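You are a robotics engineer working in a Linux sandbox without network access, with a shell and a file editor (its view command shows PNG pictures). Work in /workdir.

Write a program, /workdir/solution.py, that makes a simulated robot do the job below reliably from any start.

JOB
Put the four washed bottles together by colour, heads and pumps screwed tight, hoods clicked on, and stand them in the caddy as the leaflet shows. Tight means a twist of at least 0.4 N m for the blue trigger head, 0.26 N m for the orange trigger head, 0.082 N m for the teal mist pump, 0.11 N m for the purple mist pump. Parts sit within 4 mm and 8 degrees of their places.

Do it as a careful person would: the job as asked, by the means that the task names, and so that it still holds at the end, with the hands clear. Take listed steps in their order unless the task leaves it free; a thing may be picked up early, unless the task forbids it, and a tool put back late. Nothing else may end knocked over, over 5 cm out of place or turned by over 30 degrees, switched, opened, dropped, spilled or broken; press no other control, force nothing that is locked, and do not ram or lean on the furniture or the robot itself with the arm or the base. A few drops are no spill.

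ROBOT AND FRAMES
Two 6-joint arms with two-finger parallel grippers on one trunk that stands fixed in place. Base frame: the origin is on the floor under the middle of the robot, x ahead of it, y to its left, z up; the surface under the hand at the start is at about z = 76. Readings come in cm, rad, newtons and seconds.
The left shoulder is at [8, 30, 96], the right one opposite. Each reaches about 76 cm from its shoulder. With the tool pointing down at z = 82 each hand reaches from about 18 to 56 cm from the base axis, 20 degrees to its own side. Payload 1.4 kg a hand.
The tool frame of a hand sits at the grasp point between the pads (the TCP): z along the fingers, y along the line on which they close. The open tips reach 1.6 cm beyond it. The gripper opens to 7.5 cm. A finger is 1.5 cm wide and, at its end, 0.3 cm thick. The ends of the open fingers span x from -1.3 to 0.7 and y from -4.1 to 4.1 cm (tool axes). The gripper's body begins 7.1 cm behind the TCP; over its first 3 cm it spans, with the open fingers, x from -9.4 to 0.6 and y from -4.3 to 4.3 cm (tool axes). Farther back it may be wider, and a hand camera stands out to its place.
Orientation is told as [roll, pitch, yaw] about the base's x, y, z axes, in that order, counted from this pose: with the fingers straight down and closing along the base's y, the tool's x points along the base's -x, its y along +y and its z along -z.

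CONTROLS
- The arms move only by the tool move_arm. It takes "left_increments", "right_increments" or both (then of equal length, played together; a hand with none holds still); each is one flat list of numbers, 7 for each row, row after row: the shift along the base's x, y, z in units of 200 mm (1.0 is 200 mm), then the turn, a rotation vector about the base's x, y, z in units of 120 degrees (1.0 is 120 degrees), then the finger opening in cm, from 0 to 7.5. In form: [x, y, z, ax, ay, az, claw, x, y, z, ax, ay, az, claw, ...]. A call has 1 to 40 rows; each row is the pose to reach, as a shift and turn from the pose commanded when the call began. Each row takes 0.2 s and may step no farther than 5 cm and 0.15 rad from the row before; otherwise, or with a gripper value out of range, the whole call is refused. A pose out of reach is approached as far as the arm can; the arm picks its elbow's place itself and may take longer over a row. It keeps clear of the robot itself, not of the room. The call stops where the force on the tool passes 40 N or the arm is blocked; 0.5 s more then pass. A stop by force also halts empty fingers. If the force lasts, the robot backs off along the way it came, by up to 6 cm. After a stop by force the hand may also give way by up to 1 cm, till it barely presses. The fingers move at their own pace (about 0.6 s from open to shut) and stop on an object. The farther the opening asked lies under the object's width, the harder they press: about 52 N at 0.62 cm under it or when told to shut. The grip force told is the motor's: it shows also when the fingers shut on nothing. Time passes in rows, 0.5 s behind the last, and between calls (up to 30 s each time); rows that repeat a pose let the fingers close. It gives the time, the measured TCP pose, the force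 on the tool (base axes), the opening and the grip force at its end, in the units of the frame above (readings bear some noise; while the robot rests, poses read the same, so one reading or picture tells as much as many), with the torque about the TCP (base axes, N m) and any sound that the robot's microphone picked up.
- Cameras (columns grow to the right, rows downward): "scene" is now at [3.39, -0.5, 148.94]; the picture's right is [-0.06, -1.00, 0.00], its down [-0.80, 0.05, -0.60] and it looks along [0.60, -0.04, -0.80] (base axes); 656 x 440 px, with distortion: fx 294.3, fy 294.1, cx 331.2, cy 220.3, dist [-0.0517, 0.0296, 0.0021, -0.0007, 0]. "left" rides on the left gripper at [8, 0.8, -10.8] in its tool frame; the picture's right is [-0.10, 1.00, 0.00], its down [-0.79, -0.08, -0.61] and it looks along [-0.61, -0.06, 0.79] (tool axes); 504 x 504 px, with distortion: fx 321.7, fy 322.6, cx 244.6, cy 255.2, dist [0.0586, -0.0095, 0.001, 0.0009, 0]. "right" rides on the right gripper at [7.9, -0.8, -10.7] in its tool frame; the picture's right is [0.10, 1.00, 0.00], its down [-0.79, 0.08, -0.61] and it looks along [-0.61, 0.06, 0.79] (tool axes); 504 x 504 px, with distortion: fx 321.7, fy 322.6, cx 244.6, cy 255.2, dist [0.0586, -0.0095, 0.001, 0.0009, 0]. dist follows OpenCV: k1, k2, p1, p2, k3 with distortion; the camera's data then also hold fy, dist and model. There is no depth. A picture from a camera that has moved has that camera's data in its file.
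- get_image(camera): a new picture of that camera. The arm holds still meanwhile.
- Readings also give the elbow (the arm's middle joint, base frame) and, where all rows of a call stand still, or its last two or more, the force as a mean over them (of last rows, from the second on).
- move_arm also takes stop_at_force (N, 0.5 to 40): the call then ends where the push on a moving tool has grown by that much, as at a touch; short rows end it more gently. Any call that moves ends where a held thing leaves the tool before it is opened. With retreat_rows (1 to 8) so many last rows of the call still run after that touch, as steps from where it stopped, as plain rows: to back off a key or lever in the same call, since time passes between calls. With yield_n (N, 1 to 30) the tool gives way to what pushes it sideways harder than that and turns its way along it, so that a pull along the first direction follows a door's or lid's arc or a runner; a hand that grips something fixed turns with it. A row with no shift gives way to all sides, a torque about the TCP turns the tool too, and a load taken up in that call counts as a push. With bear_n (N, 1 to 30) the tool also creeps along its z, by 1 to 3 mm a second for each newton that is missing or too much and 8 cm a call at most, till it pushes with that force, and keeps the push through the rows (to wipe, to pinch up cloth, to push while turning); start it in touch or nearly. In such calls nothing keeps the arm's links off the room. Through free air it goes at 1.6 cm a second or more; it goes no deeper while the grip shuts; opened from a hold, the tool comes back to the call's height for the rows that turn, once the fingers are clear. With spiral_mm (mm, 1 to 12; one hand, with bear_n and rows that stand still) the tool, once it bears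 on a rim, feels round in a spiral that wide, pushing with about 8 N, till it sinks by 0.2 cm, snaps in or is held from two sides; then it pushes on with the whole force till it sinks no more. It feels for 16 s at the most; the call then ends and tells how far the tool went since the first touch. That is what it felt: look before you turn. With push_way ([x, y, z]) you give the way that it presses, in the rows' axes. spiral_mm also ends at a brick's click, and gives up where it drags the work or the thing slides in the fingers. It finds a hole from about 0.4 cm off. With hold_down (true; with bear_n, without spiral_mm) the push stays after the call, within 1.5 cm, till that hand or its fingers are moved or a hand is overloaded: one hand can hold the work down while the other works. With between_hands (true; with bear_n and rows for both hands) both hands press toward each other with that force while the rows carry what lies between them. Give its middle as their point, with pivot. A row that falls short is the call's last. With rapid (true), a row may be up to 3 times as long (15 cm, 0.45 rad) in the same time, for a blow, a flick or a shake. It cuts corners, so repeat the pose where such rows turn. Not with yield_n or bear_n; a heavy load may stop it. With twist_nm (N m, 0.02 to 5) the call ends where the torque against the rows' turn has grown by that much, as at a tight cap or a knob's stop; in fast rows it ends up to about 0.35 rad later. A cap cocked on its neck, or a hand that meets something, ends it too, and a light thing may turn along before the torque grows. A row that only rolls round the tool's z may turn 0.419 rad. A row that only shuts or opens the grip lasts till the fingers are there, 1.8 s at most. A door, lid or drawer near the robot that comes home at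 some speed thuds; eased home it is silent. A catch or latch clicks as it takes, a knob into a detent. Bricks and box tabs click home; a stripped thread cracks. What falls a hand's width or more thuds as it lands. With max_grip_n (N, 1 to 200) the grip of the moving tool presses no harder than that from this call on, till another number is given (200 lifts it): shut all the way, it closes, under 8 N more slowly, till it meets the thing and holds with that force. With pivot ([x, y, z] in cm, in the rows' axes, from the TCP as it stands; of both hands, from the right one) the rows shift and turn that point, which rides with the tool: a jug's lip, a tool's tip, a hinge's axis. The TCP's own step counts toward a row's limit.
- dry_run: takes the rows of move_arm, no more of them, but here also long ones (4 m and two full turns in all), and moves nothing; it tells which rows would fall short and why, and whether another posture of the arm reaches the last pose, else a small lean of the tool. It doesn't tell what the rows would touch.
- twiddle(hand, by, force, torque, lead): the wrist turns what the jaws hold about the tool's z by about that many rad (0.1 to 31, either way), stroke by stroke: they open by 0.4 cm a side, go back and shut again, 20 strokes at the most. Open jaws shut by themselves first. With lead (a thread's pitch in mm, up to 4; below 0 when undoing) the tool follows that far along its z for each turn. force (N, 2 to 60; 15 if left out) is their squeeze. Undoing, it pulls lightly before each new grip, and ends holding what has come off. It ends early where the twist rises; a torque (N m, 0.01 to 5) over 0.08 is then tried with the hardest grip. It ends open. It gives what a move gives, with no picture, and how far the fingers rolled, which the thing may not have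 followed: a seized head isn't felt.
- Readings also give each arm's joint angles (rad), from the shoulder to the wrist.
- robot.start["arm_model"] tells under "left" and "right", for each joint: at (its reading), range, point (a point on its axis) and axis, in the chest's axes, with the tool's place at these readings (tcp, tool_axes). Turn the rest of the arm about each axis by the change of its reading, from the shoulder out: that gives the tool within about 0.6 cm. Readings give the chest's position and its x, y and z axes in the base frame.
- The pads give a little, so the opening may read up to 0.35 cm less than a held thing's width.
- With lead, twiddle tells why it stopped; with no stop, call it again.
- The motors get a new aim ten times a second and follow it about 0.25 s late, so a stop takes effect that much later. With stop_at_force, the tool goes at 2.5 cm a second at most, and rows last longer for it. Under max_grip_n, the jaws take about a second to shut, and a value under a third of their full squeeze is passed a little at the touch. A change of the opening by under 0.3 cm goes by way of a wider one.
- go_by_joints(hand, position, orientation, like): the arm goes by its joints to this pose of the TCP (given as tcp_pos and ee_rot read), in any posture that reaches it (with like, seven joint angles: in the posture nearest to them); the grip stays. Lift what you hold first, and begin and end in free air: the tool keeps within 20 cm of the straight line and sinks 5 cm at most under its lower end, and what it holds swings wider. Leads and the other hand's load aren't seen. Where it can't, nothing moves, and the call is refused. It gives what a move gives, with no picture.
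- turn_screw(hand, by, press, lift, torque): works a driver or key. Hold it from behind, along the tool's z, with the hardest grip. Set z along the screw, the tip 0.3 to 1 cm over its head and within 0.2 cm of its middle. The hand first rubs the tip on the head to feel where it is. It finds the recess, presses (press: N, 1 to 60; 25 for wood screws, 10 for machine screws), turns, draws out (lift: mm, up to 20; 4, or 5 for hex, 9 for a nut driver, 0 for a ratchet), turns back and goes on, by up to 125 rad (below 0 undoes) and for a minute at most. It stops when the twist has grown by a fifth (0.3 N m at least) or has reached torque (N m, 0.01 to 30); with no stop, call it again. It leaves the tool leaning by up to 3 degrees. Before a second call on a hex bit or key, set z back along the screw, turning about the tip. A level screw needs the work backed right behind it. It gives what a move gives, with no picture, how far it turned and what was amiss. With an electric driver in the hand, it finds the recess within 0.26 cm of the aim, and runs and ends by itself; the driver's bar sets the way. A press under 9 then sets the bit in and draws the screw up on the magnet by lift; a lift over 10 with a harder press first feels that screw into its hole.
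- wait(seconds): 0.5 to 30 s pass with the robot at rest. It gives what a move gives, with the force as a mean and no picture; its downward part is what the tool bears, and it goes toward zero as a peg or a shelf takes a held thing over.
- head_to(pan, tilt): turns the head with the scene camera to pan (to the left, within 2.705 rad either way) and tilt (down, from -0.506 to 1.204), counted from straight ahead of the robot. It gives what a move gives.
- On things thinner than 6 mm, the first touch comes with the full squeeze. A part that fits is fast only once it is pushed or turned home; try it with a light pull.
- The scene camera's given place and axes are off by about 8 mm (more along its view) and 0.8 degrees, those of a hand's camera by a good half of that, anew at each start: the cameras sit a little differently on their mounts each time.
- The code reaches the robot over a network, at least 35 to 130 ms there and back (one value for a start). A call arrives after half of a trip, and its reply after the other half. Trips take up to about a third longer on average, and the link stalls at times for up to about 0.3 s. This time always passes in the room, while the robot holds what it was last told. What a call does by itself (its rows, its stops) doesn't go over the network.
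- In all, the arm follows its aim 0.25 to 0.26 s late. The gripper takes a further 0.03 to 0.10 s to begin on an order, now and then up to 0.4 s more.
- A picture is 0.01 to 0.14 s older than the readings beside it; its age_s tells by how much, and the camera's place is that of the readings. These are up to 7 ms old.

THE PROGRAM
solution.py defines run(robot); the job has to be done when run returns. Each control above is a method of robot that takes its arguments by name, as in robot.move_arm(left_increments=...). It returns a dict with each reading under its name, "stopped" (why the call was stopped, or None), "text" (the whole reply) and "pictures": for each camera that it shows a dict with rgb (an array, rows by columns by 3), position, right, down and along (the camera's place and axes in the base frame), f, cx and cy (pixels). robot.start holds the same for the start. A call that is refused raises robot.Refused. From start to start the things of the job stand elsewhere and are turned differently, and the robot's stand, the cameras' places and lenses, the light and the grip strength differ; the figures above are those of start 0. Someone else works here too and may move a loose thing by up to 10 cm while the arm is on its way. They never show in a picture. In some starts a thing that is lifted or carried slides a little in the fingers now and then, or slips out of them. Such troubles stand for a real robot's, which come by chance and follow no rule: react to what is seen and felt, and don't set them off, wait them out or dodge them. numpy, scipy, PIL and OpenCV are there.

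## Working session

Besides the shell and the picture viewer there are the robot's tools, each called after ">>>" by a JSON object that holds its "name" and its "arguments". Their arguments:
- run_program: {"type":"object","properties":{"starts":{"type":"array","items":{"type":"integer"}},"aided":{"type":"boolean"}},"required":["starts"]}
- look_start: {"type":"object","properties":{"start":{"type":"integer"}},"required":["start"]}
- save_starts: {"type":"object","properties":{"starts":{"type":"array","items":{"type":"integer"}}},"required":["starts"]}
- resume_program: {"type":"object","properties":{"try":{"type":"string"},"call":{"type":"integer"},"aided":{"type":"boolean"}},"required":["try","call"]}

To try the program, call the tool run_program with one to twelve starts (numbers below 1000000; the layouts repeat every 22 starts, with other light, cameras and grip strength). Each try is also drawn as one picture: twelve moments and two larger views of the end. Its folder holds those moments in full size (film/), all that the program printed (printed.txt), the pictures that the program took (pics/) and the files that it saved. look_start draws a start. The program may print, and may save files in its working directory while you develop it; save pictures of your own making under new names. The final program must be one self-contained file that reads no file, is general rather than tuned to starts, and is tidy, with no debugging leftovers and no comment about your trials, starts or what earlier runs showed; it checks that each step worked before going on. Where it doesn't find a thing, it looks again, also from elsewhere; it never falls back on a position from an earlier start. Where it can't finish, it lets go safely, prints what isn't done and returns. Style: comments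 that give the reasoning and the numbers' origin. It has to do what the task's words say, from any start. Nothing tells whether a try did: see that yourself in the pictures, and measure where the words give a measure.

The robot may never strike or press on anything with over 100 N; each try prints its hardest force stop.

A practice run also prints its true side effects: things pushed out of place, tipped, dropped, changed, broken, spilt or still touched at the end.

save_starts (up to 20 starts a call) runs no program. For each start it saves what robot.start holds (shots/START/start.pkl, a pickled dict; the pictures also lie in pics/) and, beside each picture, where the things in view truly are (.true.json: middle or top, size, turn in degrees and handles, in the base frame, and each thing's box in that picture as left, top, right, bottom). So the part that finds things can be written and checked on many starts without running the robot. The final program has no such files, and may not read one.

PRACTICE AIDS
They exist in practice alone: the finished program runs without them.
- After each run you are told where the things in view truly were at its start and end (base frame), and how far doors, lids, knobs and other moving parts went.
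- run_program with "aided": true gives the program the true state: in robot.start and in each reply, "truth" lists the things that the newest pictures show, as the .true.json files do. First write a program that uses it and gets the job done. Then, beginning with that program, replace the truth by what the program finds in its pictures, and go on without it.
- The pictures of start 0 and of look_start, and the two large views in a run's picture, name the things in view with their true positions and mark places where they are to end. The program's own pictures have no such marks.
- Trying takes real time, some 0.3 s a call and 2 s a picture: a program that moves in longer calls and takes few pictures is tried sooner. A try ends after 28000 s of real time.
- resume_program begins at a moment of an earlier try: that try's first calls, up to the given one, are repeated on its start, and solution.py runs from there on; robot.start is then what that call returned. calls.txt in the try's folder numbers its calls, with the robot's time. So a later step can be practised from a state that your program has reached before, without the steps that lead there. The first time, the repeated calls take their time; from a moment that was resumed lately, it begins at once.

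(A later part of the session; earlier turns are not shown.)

```bash
cd /workdir; wc -l src/*.py; ls runs | tail -12
```

```text
   255 src/a_geom.py
    58 src/b_arm.py
   155 src/c_models.py
   226 src/d_view.py
    62 src/e_calib.py
   285 src/f_cell.py
   494 src/g_plan.py
   331 src/g_sight.py
   185 src/g_track.py
   211 src/h_hands.py
   406 src/i_shift.py
   228 src/j_screw.py
   172 src/k_job.py
  3068 total
024_start26
024_start31
024_start35
024_start42
025_start18
025_start8
026_start22
026_start23
026_start27
026_start28
026_start30
026_start34
```

```bash
cd /workdir; cat src/a_geom.py src/b_arm.py
```

```text
import copy
import heapq
import itertools
import re
from functools import cached_property, lru_cache, reduce

import cv2
import numpy as np
from scipy import ndimage
from scipy.spatial import ConvexHull
from scipy.spatial.transform import Rotation

cv2.setNumThreads(1)
RNG = np.random.default_rng(0)
DEG = np.pi / 180
UP = np.array([0.0, 0.0, 1.0])
norm = np.linalg.norm


class Failed(Exception):
    """A step did not work; the caller looks again and tries anew."""


# ---------------------------------------------------------------------------------------------
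# Poses are 4 x 4 matrices in cm. Most helpers also take stacks of them.
# ---------------------------------------------------------------------------------------------

def unit(v):
    v = np.asarray(v, float)
    return v / np.maximum(norm(v, axis=-1, keepdims=True), 1e-9)


def rot(vector):
    vector = np.asarray(vector, float)
    return Rotation.from_rotvec(vector.reshape(-1, 3)).as_matrix().reshape(vector.shape + (3,))


def rotvec(R):
    return Rotation.from_matrix(R.reshape(-1, 3, 3)).as_rotvec().reshape(R.shape[:-1])


def pose(p=(0, 0, 0), R=np.eye(3)):
    p, R = np.asarray(p, float), np.asarray(R, float)
    T = np.zeros(np.broadcast_shapes(p.shape[:-1], R.shape[:-2]) + (4, 4))
    T[..., :3, :3], T[..., :3, 3], T[..., 3, 3] = R, p, 1
    return T


def spin(axis, angle):
    """The pose that turns by angle about coordinate axis 0, 1 or 2."""
    angle = np.asarray(angle, float)
    T = np.zeros(angle.shape + (4, 4))
    i, j = (axis + 1) % 3, (axis + 2) % 3
    T[..., axis, axis] = T[..., 3, 3] = 1
    T[..., i, i] = T[..., j, j] = np.cos(angle)
    T[..., j, i], T[..., i, j] = np.sin(angle), -np.sin(angle)
    return T


def inv(T):
    R = np.swapaxes(T[..., :3, :3], -1, -2)
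    return pose(-(R @ T[..., :3, 3:])[..., 0], R)


def carry(T, points):
    """Points of a body at pose T, in the frame that T is given in."""
    return points @ np.swapaxes(T[..., :3, :3], -1, -2) + T[..., None, :3, 3]


def at(T, point):
    return (T[..., :3, :3] @ np.asarray(point, float)[..., None])[..., 0] + T[..., :3, 3]


def shifted(T, by):
    return pose(by) @ T


def nudged(T, step, pivot):
    """T after a shift step[:3] and a turn step[3:] about pivot, both in the outer frame's axes."""
    R = rot(step[..., 3:])
    return pose(pivot + step[..., :3] - (R @ pivot[..., None])[..., 0], R) @ T


def step_between(A, B, pivot):
    """The step with which nudged() takes A to B."""
    D = B @ inv(A)
    return np.concatenate([at(D, pivot) - pivot, rotvec(D[..., :3, :3])], -1)


def blend(A, B, parts):
    """Poses on the straight way from A to B."""
    pivot = A[:3, 3]
    return nudged(A, np.outer(parts, step_between(A, B, pivot)), pivot)


def swing(a, b):
    """The shortest rotation that takes direction a to b."""
    axis = np.cross(a, b)
    return rot(unit(axis) * np.arctan2(norm(axis, axis=-1), np.sum(a * b, -1))[..., None])


def angle(a, b):
    return np.arccos(np.clip(np.sum(unit(a) * unit(b), -1), -1, 1))


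def wrap(a):
    return (a + np.pi) % (2 * np.pi) - np.pi


def spread(shift, turn):
    """Covariance of a step from its standard deviations in cm and degrees."""
    return np.diag(np.r_[np.ones(3) * shift, np.ones(3) * turn * DEG] ** 2)


# ---------------------------------------------------------------------------------------------
# Shapes are unions of convex solids. The same model serves for collision tests, for what hides
# what, and for the outlines that are matched with the pictures.
# ---------------------------------------------------------------------------------------------

def box(xs, ys, zs):
    return np.stack(np.meshgrid(xs, ys, zs, indexing='ij'), -1).reshape(-1, 3).astype(float)


def ring(radius, z, centre=(0, 0), sides=20):
    a = np.arange(sides) * 2 * np.pi / sides
    return np.c_[centre[0] + radius * np.cos(a), centre[1] + radius * np.sin(a), np.full(sides, z)]


def lathe(profile, centre=(0, 0), sides=20):
    return np.vstack([ring(r, z, centre, sides) for r, z in profile])


def slab(outline, half_width):
    """An (x, z) outline drawn out to both sides along y."""
    return np.array([(x, y, z) for x, z in outline for y in (-half_width, half_width)], float)


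def plate(xs, ys, zs, corner):
    """A box with rounded upright corners."""
    centres = itertools.product((xs[0] + corner, xs[1] - corner), (ys[0] + corner, ys[1] - corner))
    return np.vstack([ring(corner, z, c, 12) for c in centres for z in zs])


class Solid:
    def __init__(self, points, paint=''):
        hull = ConvexHull(points)
        self.paint, self.corners = paint, points[hull.vertices]
        self.low, self.high = points.min(0), points.max(0)
        self.planes = np.unique(hull.equations.round(4) + 0.0, axis=0)
        self.triangles, normals = points[hull.simplices], hull.equations[:, :3]
        self.edges = []  # both ends, then the normals of both faces
        for face, others in enumerate(hull.neighbors):
            for k, other in enumerate(others):
                if face < other and normals[face] @ normals[other] < 0.9999:
                    ends = np.delete(self.triangles[face], k, 0)
                    self.edges.append([*ends, normals[face], normals[other]])

    def gap(self, points):
        """Distance to the solid, below zero inside. Off a corner it errs on the near side."""
        outside = norm(np.maximum(np.maximum(self.low - points, points - self.high), 0), axis=1)
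        faces = (points @ self.planes[:, :3].T + self.planes[:, 3]).max(1)
        return np.where(faces > 0, np.maximum(faces, outside), faces)

    def entry(self, eye, rays, grow):
        """The multiple of each ray at which it enters the solid, or infinity."""
        found = np.full(len(rays), np.inf)
        middle = (self.low + self.high) / 2 - eye
        radius = norm(self.high - self.low) / 2 + abs(grow)
        near = np.flatnonzero(middle @ middle - (unit(rays) @ middle) ** 2 < radius ** 2)
        slope = rays[near] @ self.planes[:, :3].T
        slope[slope == 0] = 1e-9
        t = (grow - self.planes[:, :3] @ eye - self.planes[:, 3]) / slope
        enter = np.where(slope < 0, t, -np.inf).max(1)
        leave = np.where(slope > 0, t, np.inf).min(1)
        found[near] = np.where((enter < leave) & (enter > 0), enter, np.inf)
        return found

    def skin(self, spacing):
        """Points about evenly spread over the surface, corners first."""
        dense = [self.corners]
        for a, b, c in self.triangles:
            n = int(2 * max(norm(b - a), norm(c - a), norm(c - b)) / spacing) + 2
            u, v = np.mgrid[0:1:n * 1j, 0:1:n * 1j].reshape(2, -1, 1)
            dense.append((a + u * (b - a) + v * (c - a))[(u + v)[:, 0] < 1.001])
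        dense = np.vstack(dense)
        return dense[np.sort(np.unique(np.round(dense / spacing), axis=0, return_index=True)[1])]


class Shape:
    def __init__(self, solids, marks=()):
        """marks are closed lines on an upward face, such as a hole's rim."""
        self.solids = solids
        edges, paints = [], []
        for solid in filter(lambda s: s.paint, solids):
            # Where two solids of one paint butt, nothing shows.
            a, b, n1, n2 = np.array(solid.edges).transpose(1, 0, 2)
            shown = np.ones(len(a), bool)
            for other in solids:
                if other is not solid and other.paint == solid.paint:
                    for way in (1, -1):
                        shown &= other.gap((a + b) / 2 + 0.03 * way * unit(n1 - n2)) > -0.005
            edges += list(itertools.compress(solid.edges, shown))
            paints += [solid.paint] * shown.sum()
        for line in marks:
            edges += [[a, b, UP, UP] for a, b in zip(line, np.roll(line, 1, 0))]
            paints += ['mark'] * len(line)
        self.edges, self.paints = np.array(edges).reshape(-1, 4, 3), np.array(paints)
        bend = np.sum(self.edges[:, 2] * self.edges[:, 3], 1)
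        self.sharp = (bend < np.cos(55 * DEG)) | (self.paints == 'mark')
        self.corners = np.vstack([s.corners for s in solids])
        self.low, self.high = self.corners.min(0), self.corners.max(0)
        bulk = np.vstack([s.corners for s in solids if s.paint != 'tube'])
        self.centre = (bulk.min(0) + bulk.max(0)) / 2 * UP

    def gap(self, T, points, reach=3.0):
        """Distance of each point from the shape at pose T, capped at reach."""
        found = np.full(len(points), float(reach))
        outer = carry(T, self.corners)
        near = np.flatnonzero(within(points, outer.min(0) - reach, outer.max(0) + reach))
        local = carry(inv(T), points[near])
        for solid in self.solids if len(near) else ():
            inside = within(local, solid.low - reach, solid.high + reach)
            found[near[inside]] = np.minimum(found[near[inside]], solid.gap(local[inside]))
        return found

    def entry(self, T, eye, rays, grow=0.0):
        eye, rays = at(inv(T), eye), rays @ T[:3, :3]
        return np.min([s.entry(eye, rays, grow) for s in self.solids], 0)

    def outline(self, eye, step):
        """Points on the silhouette and the creases that face eye, step rad apart as it sees them,
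        with their edge's direction, the way out of the solid and the paint inside the edge."""
        a, b, n1, n2 = self.edges.transpose(1, 0, 2)
        faces1, faces2 = np.sum(n1 * (eye - a), 1) > 0, np.sum(n2 * (eye - a), 1) > 0
        rim = faces1 != faces2
        span = np.where(rim | (self.sharp & faces1), angle(a - eye, b - eye), 0)
        ends = np.cumsum(span)
        stops = np.arange(step / 2, ends[-1], step)
        i = np.searchsorted(ends, stops)
        part = 1 - (ends[i] - stops) / span[i]
        far_a, far_b = norm(a[i] - eye, axis=1), norm(b[i] - eye, axis=1)
        part = (part * far_a / (part * far_a + (1 - part) * far_b))[:, None]
        return (a[i] + part * (b[i] - a[i]), unit(b[i] - a[i]), n1[i] + n2[i],
                np.where(rim[i], self.paints[i], 'crease'))

    @lru_cache(None)
    def skin(self, spacing):
        return np.vstack([s.skin(spacing) for s in self.solids])


def within(points, low, high):
    inside = (points[:, 2] > low[2]) & (points[:, 2] < high[2])
    for k in (0, 1):
        inside &= (points[:, k] > low[k]) & (points[:, k] < high[k])
    return inside


# ---------------------------------------------------------------------------------------------
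# Arm kinematics. Lengths and joint ranges are those of robot.start["arm_model"]; the joint that
# cannot move is left out. A yaw joint carries three parallel pitch joints, then a side bend and
# a roll whose axes meet in the wrist point, so the inverse has a closed form.
# ---------------------------------------------------------------------------------------------

SIDE = {'left': 1, 'right': -1}
OTHER = {'left': 'right', 'right': 'left'}
JOINT_LOW = np.array([-2.583, -1.536, 0.035, -1.536, 0.035, -2.059])
JOINT_HIGH = np.array([3.019, 2.059, 3.054, 1.536, 3.107, 2.059])
UPPER_ARM, FOREARM, FOREARM_KINK, WRIST_LINK = 26.4, 25.22, 0.2402, 7.39
WRIST = np.array([-4.37, 0, -16.66])  # the wrist point in the tool frame
TOOL_DOWN = np.diag([-1.0, 1, -1, 1])


def chain(hand, q):
    """Shoulder, elbow, last pitch joint and wrist point, and the tool's pose."""
    q, s = np.moveaxis(np.asarray(q, float), -1, 0), SIDE[hand]
    azimuth, pitch = -s * q[0], q[1] + q[2] + q[3]

    def link(length, a):
        return length * np.stack([np.sin(a) * np.cos(azimuth), np.sin(a) * np.sin(azimuth), np.cos(a)], -1)
    links = [link(2, np.pi / 2 + 0 * pitch) + [6, 30 * s, 96], link(UPPER_ARM, q[1]),
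             link(FOREARM, q[1] + q[2] - FOREARM_KINK), link(WRIST_LINK, pitch)]
    joints = np.cumsum(np.stack(links, -2), -2)
    T = spin(2, azimuth) @ spin(1, pitch - np.pi) @ spin(0, s * (q[4] - np.pi / 2)) @ spin(2, s * q[5]) @ TOOL_DOWN
    T[..., :3, 3] = joints[..., 3, :] - T[..., :3, :3] @ WRIST
    return joints, T


def forward(hand, q):
    return chain(hand, q)[1]


def inverse(hand, T):
    """Joint angles for a tool pose. Out of reach, the elbow comes out beyond its range."""
    s = SIDE[hand]
    x, y, h = np.moveaxis(at(T, WRIST) - [6, 30 * s, 96], -1, 0)
    azimuth = np.arctan2(y, x)
    local = spin(2, -azimuth) @ T
    pitch = np.arctan2(local[..., 0, 2], local[..., 2, 2]) % (2 * np.pi)
    bend = np.arcsin(np.clip(local[..., 1, 2], -1, 1))
    rest = spin(0, -bend) @ spin(1, np.pi - pitch) @ local @ TOOL_DOWN
    r, h = np.hypot(x, y) - 2 - WRIST_LINK * np.sin(pitch), h - WRIST_LINK * np.cos(pitch)
    fold = (r * r + h * h - UPPER_ARM ** 2 - FOREARM ** 2) / (2 * UPPER_ARM * FOREARM)
    elbow = np.arccos(np.clip(fold, -1, 1))
    shoulder = np.arctan2(r, h) - np.arctan2(FOREARM * np.sin(elbow), UPPER_ARM + FOREARM * np.cos(elbow))
    elbow = np.where(fold < 1, elbow + FOREARM_KINK, -fold)
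    return np.stack([-s * azimuth, shoulder, elbow, pitch - shoulder - elbow, np.pi / 2 + s * bend,
                     s * np.arctan2(rest[..., 1, 0], rest[..., 0, 0])], -1)


def leeway(q):
    """How far, in rad, a posture is from a joint's end, a straight elbow or the wrist's dead point."""
    ends = np.minimum(q - JOINT_LOW, JOINT_HIGH - q).min(-1)
    return np.minimum(ends, np.minimum((q[..., 2] - FOREARM_KINK - 0.1) * 0.6, 1.4 - abs(q[..., 4] - np.pi / 2)))
```

```bash
cd /workdir; cat src/b_arm.py src/c_models.py src/e_calib.py
```

```text
# ---------------------------------------------------------------------------------------------
# Arm kinematics. Lengths and joint ranges are those of robot.start["arm_model"]; the joint that
# cannot move is left out. A yaw joint carries three parallel pitch joints, then a side bend and
# a roll whose axes meet in the wrist point, so the inverse has a closed form.
# ---------------------------------------------------------------------------------------------

SIDE = {'left': 1, 'right': -1}
OTHER = {'left': 'right', 'right': 'left'}
JOINT_LOW = np.array([-2.583, -1.536, 0.035, -1.536, 0.035, -2.059])
JOINT_HIGH = np.array([3.019, 2.059, 3.054, 1.536, 3.107, 2.059])
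UPPER_ARM, FOREARM, FOREARM_KINK, WRIST_LINK = 26.4, 25.22, 0.2402, 7.39
WRIST = np.array([-4.37, 0, -16.66])  # the wrist point in the tool frame
TOOL_DOWN = np.diag([-1.0, 1, -1, 1])


def chain(hand, q):
    """Shoulder, elbow, last pitch joint and wrist point, and the tool's pose."""
    q, s = np.moveaxis(np.asarray(q, float), -1, 0), SIDE[hand]
    azimuth, pitch = -s * q[0], q[1] + q[2] + q[3]

    def link(length, a):
        return length * np.stack([np.sin(a) * np.cos(azimuth), np.sin(a) * np.sin(azimuth), np.cos(a)], -1)
    links = [link(2, np.pi / 2 + 0 * pitch) + [6, 30 * s, 96], link(UPPER_ARM, q[1]),
             link(FOREARM, q[1] + q[2] - FOREARM_KINK), link(WRIST_LINK, pitch)]
    joints = np.cumsum(np.stack(links, -2), -2)
    T = spin(2, azimuth) @ spin(1, pitch - np.pi) @ spin(0, s * (q[4] - np.pi / 2)) @ spin(2, s * q[5]) @ TOOL_DOWN
    T[..., :3, 3] = joints[..., 3, :] - T[..., :3, :3] @ WRIST
    return joints, T


def forward(hand, q):
    return chain(hand, q)[1]


def inverse(hand, T):
    """Joint angles for a tool pose. Out of reach, the elbow comes out beyond its range."""
    s = SIDE[hand]
    x, y, h = np.moveaxis(at(T, WRIST) - [6, 30 * s, 96], -1, 0)
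    azimuth = np.arctan2(y, x)
    local = spin(2, -azimuth) @ T
    pitch = np.arctan2(local[..., 0, 2], local[..., 2, 2]) % (2 * np.pi)
    bend = np.arcsin(np.clip(local[..., 1, 2], -1, 1))
    rest = spin(0, -bend) @ spin(1, np.pi - pitch) @ local @ TOOL_DOWN
    r, h = np.hypot(x, y) - 2 - WRIST_LINK * np.sin(pitch), h - WRIST_LINK * np.cos(pitch)
    fold = (r * r + h * h - UPPER_ARM ** 2 - FOREARM ** 2) / (2 * UPPER_ARM * FOREARM)
    elbow = np.arccos(np.clip(fold, -1, 1))
    shoulder = np.arctan2(r, h) - np.arctan2(FOREARM * np.sin(elbow), UPPER_ARM + FOREARM * np.cos(elbow))
    elbow = np.where(fold < 1, elbow + FOREARM_KINK, -fold)
    return np.stack([-s * azimuth, shoulder, elbow, pitch - shoulder - elbow, np.pi / 2 + s * bend,
                     s * np.arctan2(rest[..., 1, 0], rest[..., 0, 0])], -1)


def leeway(q):
    """How far, in rad, a posture is from a joint's end, a straight elbow or the wrist's dead point."""
    ends = np.minimum(q - JOINT_LOW, JOINT_HIGH - q).min(-1)
    return np.minimum(ends, np.minimum((q[..., 2] - FOREARM_KINK - 0.1) * 0.6, 1.4 - abs(q[..., 4] - np.pi / 2)))


# ---------------------------------------------------------------------------------------------
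# The robot's own shape, in the tool frame, as measured in pictures and by touch.
# ---------------------------------------------------------------------------------------------

FINGERTIP = 1.4  # how far the fingers reach beyond the TCP


def finger(side):
    """One finger with its inner face at y = 0. A section is z, then the spans in x and y. The first
    three are as the cameras show it; by touch, its root is bulkier."""
    sections = [box(xs, np.multiply(ys, side), [z]) for z, xs, ys in (
        (FINGERTIP, (-0.60, 0.68), (-0.03, 0.22)), (-1.42, (-2.94, 0.80), (0.05, 0.63)),
        (-5.07, (-5.96, 0.82), (0.16, 2.13)), (-3.2, (-4.45, 0.75), (0.3, 1.3)),
        (-5.5, (-9.0, 0.75), (0.3, 2.3)), (-8.5, (-9.4, 0.75), (0.3, 2.4)))]
    shape = Shape([Solid(np.vstack(sections[0:2]), 'dark'), Solid(np.vstack(sections[1:3]), 'dark'),
                   Solid(np.vstack(sections[3:]))])
    shape.sharp[:] = False  # black on black: only the silhouette shows
    return shape


FINGERS = {side: finger(side) for side in (1, -1)}
PALM = Shape([Solid(box((-9.4, 0.85), (-4.3, 4.3), (-9.3, -5.5))),
              Solid(lathe([(3.0, -20), (3.0, -9)], WRIST[:2], 12))])
MOUNT = {hand: pose([7.96, 0.79 * s, -10.73]) @ spin(2, 0.0997 * s) @ spin(1, -0.6575) @ spin(2, np.pi / 2)
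         for hand, s in SIDE.items()}
CAMERA_BODY = {hand: Shape([Solid(carry(MOUNT[hand], box((-1.4, 1.4), (-1.4, 1.4), (-1.7, 0.6)))),
                            Solid(box((-2, 7.5), (-1.2, 1.2), (-11.7, -10.3)))]) for hand in SIDE}


def fingers(T, opening):
    return [(shape, T @ pose([0, side * opening / 2, 0])) for side, shape in FINGERS.items()]


# ---------------------------------------------------------------------------------------------
# The furniture of the job, in the kit frame: the origin lies on the floor under the caddy's
# middle. Mat, racks, leaflet and tray keep their places round the caddy. Sizes are measured
# from pictures, to about half a millimetre.
# ---------------------------------------------------------------------------------------------

BENCH_TOP, MAT_TOP, CADDY_FLOOR, CADDY_TOP = 76.0, 76.6, 77.4, 80.2
MAT_X, MAT_Y = (-17, 13), (-38, 38)
BENCH_X, BENCH_Y = (-20.5, 51), (-78, 62)
# The leaflet's order from left to right, with each hole's y and radius.
HOLES = {'blue': (10.2, 2.9), 'teal': (2.8, 2.0), 'purple': (-2.8, 1.7), 'orange': (-10.2, 2.65)}


def rack(xs, ys, top):
    legs = [Solid(box(xs, (y - 0.2, y + 0.2), (MAT_TOP, top - 0.4)), 'leg') for y in (ys[0] + 0.45, ys[1] - 0.45)]
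    return Shape([Solid(plate(xs, ys, (top - 0.4, top), 0.4), 'grey')] + legs)


CADDY = Shape([Solid(plate((-4.12, 4.12), (-14, 14), (CADDY_TOP - 0.05, CADDY_TOP), 0.8), 'white'),
               Solid(box((-4.0, 4.0), (-13.7, 13.7), (MAT_TOP, CADDY_TOP - 0.05)))],
              [ring(radius, CADDY_TOP, (0, y), 32) for y, radius in HOLES.values()])
PUMP_RACK = rack((-6.2, -1.8), (-30, -17), 84.4)
HEAD_RACK = rack((4.3, 8.7), (-36, -16), 86.6)
MAT = Shape([Solid(box(MAT_X, MAT_Y, (MAT_TOP - 0.05, MAT_TOP)), 'mat')])
LEAFLET = Shape([Solid(slab([(14.3, 76.7), (29.3, 102.7), (29.35, 102.65), (14.35, 76.65)], 21.1) - [0, 15, 0], 'white'),
                 Solid(slab([(14.5, 76), (29.3, 102), (33.7, 76)], 20.8) - [0, 15, 0])])
TRAY_POSE = pose([21.7, -54.3, 0]) @ spin(2, 3 * DEG)
TRAY_RIM = Shape([Solid(plate((-12.15, 12.15), (-16.7, 16.7), (77.92, 77.97), 2.3), 'tray')])
TRAY = Shape([Solid(box(xs, ys, (BENCH_TOP, top))) for xs, ys, top in (
    ((-12.1, -11.2), (-16.5, 16.5), 78), ((11.2, 12.1), (-16.5, 16.5), 78), ((-12, 12), (-16.7, -15.7), 78),
    ((-12, 12), (15.7, 16.7), 78), ((-12, 12), (-16.5, 16.5), 76.3))]
             + [Solid(box((10.5 * i, 11.6 * i), (15.0 * j, 16.1 * j), (BENCH_TOP, 78))) for i in (-1, 1) for j in (-1, 1)])
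BENCH = Shape([Solid(box(BENCH_X, BENCH_Y, (BENCH_TOP - 0.05, BENCH_TOP)), 'bench')])
HOME = np.eye(4)
FURNITURE = [(shape, HOME) for shape in (CADDY, PUMP_RACK, HEAD_RACK, LEAFLET)]
LANDMARKS = FURNITURE + [(MAT, HOME), (BENCH, HOME), (TRAY_RIM, TRAY_POSE)]
# Sponge, basin, funnel, soap, beaker and brush as generous drums, then the wall and the side table.
CLUTTER = [(Shape([Solid(lathe([(radius, BENCH_TOP), (radius, BENCH_TOP + height)], (x, y), 10))]), HOME)
           for x, y, radius, height in ((20.5, 53, 6.3, 3.5), (43, 47, 14, 11), (36, 11, 4.5, 10),
                                        (46, 21.5, 4.5, 17), (47, -56, 4.5, 11), (46, -69, 6, 5))]
CLUTTER += [(Shape([Solid(box(*spans))]), HOME) for spans in (((51, 70), (-99, 99), (70, 170)),
                                                              ((-20, 20), (62, 99), (70, 88)))]
FIXTURES = FURNITURE + CLUTTER + [(TRAY, TRAY_POSE)]


def ground(points, border=0.0):
    """Height of the mat or the bench under points."""
    x, y = points[..., 0], points[..., 1]
    on_mat = (x > MAT_X[0] - border) & (x < MAT_X[1] + border) & (abs(y) < MAT_Y[1] + border)
    return np.where(on_mat, MAT_TOP, BENCH_TOP)


def in_caddy(T):
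    return CADDY.gap(HOME, T[None, :3, 3] + 0.5 * UP)[0] < 0


# ---------------------------------------------------------------------------------------------
# The parts. Each has its z along its axis, from a bottle's bottom or the lower rim of a collar
# or hood; a trigger head's nozzle points along its x.
# ---------------------------------------------------------------------------------------------

# Profile as (radius, z), then the neck's radius and the height of its lip.
BODIES = {
    'blue': ([(2.3, 0), (2.82, 0.5), (2.82, 4.9), (2.73, 6.5), (2.19, 8.3), (1.43, 10.3)], 1.21, 11.75),
    'orange': ([(2.03, 0), (2.56, 0.5), (2.56, 4.9), (2.46, 6.5), (2.08, 8.3), (1.39, 10.25)], 1.21, 11.75),
    'teal': ([(1.53, 0), (1.91, 0.4), (1.91, 6.1), (1.76, 6.6), (1.3, 7.1), (0.8, 7.5)], 0.74, 8.85),
    'purple': ([(1.23, 0), (1.62, 0.4), (1.62, 6.05), (1.56, 6.6), (1.23, 7.1), (0.8, 7.5)], 0.74, 8.85)}
CLOSURE = {'teal': 'pump', 'purple': 'pump', 'blue': 'head', 'orange': 'head'}
TUBE = {'pump': 6.8, 'head': 9.1}
SEAT = {'pump': 7.72, 'head': 10.25}  # a tight collar's lower rim above the bottle's bottom
LOOSE = {'pump': 8.1, 'head': 10.9}  # the same before the thread takes
STARTED = {'pump': 7.92, 'head': 10.65}  # and after half a turn
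HOOD_SEAT = SEAT['pump'] + 1.42
# Handles run along a part's axis; only a nozzle runs along the z of this frame.
NOZZLE = pose(4.68 * UP) @ spin(1, np.pi / 2) @ spin(2, np.pi / 2)
MAKESHIFT = ('tube', 'nozzle')  # handles that are good for getting a part out, but not for fitting it


def pieces(kind, colour):
    """A part's solids as (points, paint), and its handles as (what, lowest z, highest z, width)."""
    if kind == 'body':
        profile, neck, lip = BODIES[colour]
        return ([(lathe(profile), colour), (lathe([(neck, profile[-1][1]), (neck, lip)]), colour)],
                [('body', 0.6, 6.3, 2 * profile[1][0]), ('neck', profile[-1][1] + 0.1, lip, 2 * neck)])
    if kind == 'hood':
        return [(lathe([(1.09, 0), (1.09, 2.33)]), colour)], [('hood', 0, 2.33, 2.18)]
    if kind == 'pump':
        return ([(lathe([(1.17, 0), (1.17, 1.32), (1.05, 1.44)]), colour),
                 (lathe([(0.9, 1.44), (0.9, 1.76), (0.57, 1.93)]), 'white'),
                 (lathe([(0.57, 1.93), (0.57, 3.2)], sides=12), 'white'),
                 (lathe([(0.15, -TUBE[kind]), (0.15, 0)], sides=8), 'tube')],
                [('collar', 0, 1.35, 2.34)])
    shroud = [(-3.26, 3.75), (-3.23, 4.21), (-1.21, 5.16), (3.55, 5.16), (3.55, 4.12), (0.5, 3.56), (-1.5, 3.5)]
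    knee = [(2.99, 2.1), (2.45, 2.0)]
    return ([(lathe([(1.66, 0), (1.66, 1.57), (1.51, 1.72)]), colour),
             (lathe([(1.06, 1.72), (0.95, 3.12)], sides=14), 'white'), (slab(shroud, 0.88), 'white'),
             (box((3.55, 4.5), (-0.61, 0.61), (4.22, 5.14)), colour),
             (slab([(2.21, 3.8), (3.1, 3.8)] + knee, 0.5), colour),
             (slab(knee + [(3.06, 0.99), (4.05, 0.23), (4.27, 0.45)], 0.5), colour),
             (lathe([(0.2, -TUBE[kind]), (0.2, 0)], sides=8), 'tube')],
            [('collar', 0, 1.6, 3.32), ('shroud', 3.6, 5.16, 1.76), ('tube', -TUBE[kind], -0.5, 0.4),
             ('nozzle', 3.4, 4.5, 1.0)])


@lru_cache(None)
def model(colour, kinds, tight):
    """The shape of one part, or of a bottle with further parts on it, with its handles."""
    solids, handles, marks = [], [], []
    for k, kind in enumerate(kinds):
        z = (SEAT if tight else STARTED).get(kind, HOOD_SEAT) if k else 0
        own, grips = pieces(kind, colour)
        hidden = (('tube',) if k else ()) + (('white',) if 'hood' in kinds else ())
        solids += [Solid(points + z * UP, paint) for points, paint in own if paint not in hidden]
        handles += [(what, low + z, high + z, width) for what, low, high, width in grips
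                    if len(kinds) == 1 or what in ('body', 'collar', 'shroud')]
    if kinds == ('body',):
        marks = [ring(BODIES[colour][1] - 0.06, BODIES[colour][2])]
    shape = Shape(solids, marks)
    shape.handles, shape.round = handles, 'head' not in kinds
    return shape


# ---------------------------------------------------------------------------------------------
# Where a hand truly is. The readings are off by degrees, mostly as if each joint's zero were
# wrong, so a Kalman filter learns those offsets from every picture that shows the furniture.
# ---------------------------------------------------------------------------------------------

class Calibration:
    """The state: joint offsets, a step of the arm's foot, a step of the tool, and the joints'
    play, which is forgotten as they move on. The spreads are those seen over many postures."""

    PLAY = 0.13 * DEG

    def __init__(self, hand, base):
        self.hand, self.base, self.mount = hand, base, MOUNT[hand]
        self.state, self.last = np.zeros(24), np.zeros(6)
        self.cover = np.diag(np.r_[[1.4 * DEG] * 4, [2 * DEG] * 2, [1.1] * 3, [0.5 * DEG] * 3,
                                   [0.06] * 3, [0.25 * DEG] * 3, [self.PLAY] * 6] ** 2)
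        # Whatever the offsets, the fingertips are read nearly right in the middle of the workspace.
        q = inverse(hand, pose([40, 25 * SIDE[hand], 88]) @ TOOL_DOWN)
        self.learn(q, self.tool(q), np.linalg.inv(spread([0.9, 0.9, 0.6], 30)), self.tool(q)[:3, 3])

    def frames(self, state):
        return nudged(self.base, state[6:12], at(self.base, [40, 15 * SIDE[self.hand], 90])), \
            nudged(HOME, state[12:18], np.zeros(3)), state[:6] + state[18:]

    def tool(self, q, state=None):
        foot, tip, offsets = self.frames(self.state if state is None else state)
        return foot @ forward(self.hand, q + offsets) @ tip

    def body(self, q):
        """The places of the joints and the tool's pose, for one posture or many."""
        foot, tip, offsets = self.frames(self.state)
        joints, T = chain(self.hand, q + offsets)
        return carry(foot, joints), foot @ T @ tip

    def posture(self, T):
        """The joint readings at which the tool truly is at T."""
        foot, tip, offsets = self.frames(self.state)
        return inverse(self.hand, inv(foot) @ T @ inv(tip)) - offsets

    def moved_to(self, q):
        keep = np.r_[np.ones(18), np.exp(-abs(q - self.last) / 0.15)]
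        self.state, self.last = self.state * keep, q
        self.cover = self.cover * np.outer(keep, keep) + np.diag((1 - keep ** 2) * self.PLAY ** 2)

    def slope(self, q, pivot):
        T = self.tool(q)
        trials = np.array([self.tool(q, self.state + 1e-4 * e) for e in np.eye(24)])
        return step_between(T, trials, pivot).T / 1e-4

    def doubt(self, q, pivot):
        """Covariance of the tool's pose, as a step about pivot."""
        slope = self.slope(q, pivot)
        return slope @ self.cover @ slope.T

    def learn(self, q, T, weight, pivot):
        slope = self.slope(q, pivot)
        gain = self.cover @ slope.T @ np.linalg.inv(weight @ slope @ self.cover @ slope.T + np.eye(6)) @ weight
        self.state = self.state + gain @ step_between(self.tool(q), T, pivot)
        self.cover = self.cover - gain @ slope @ self.cover
        self.cover = (self.cover + self.cover.T) / 2
```

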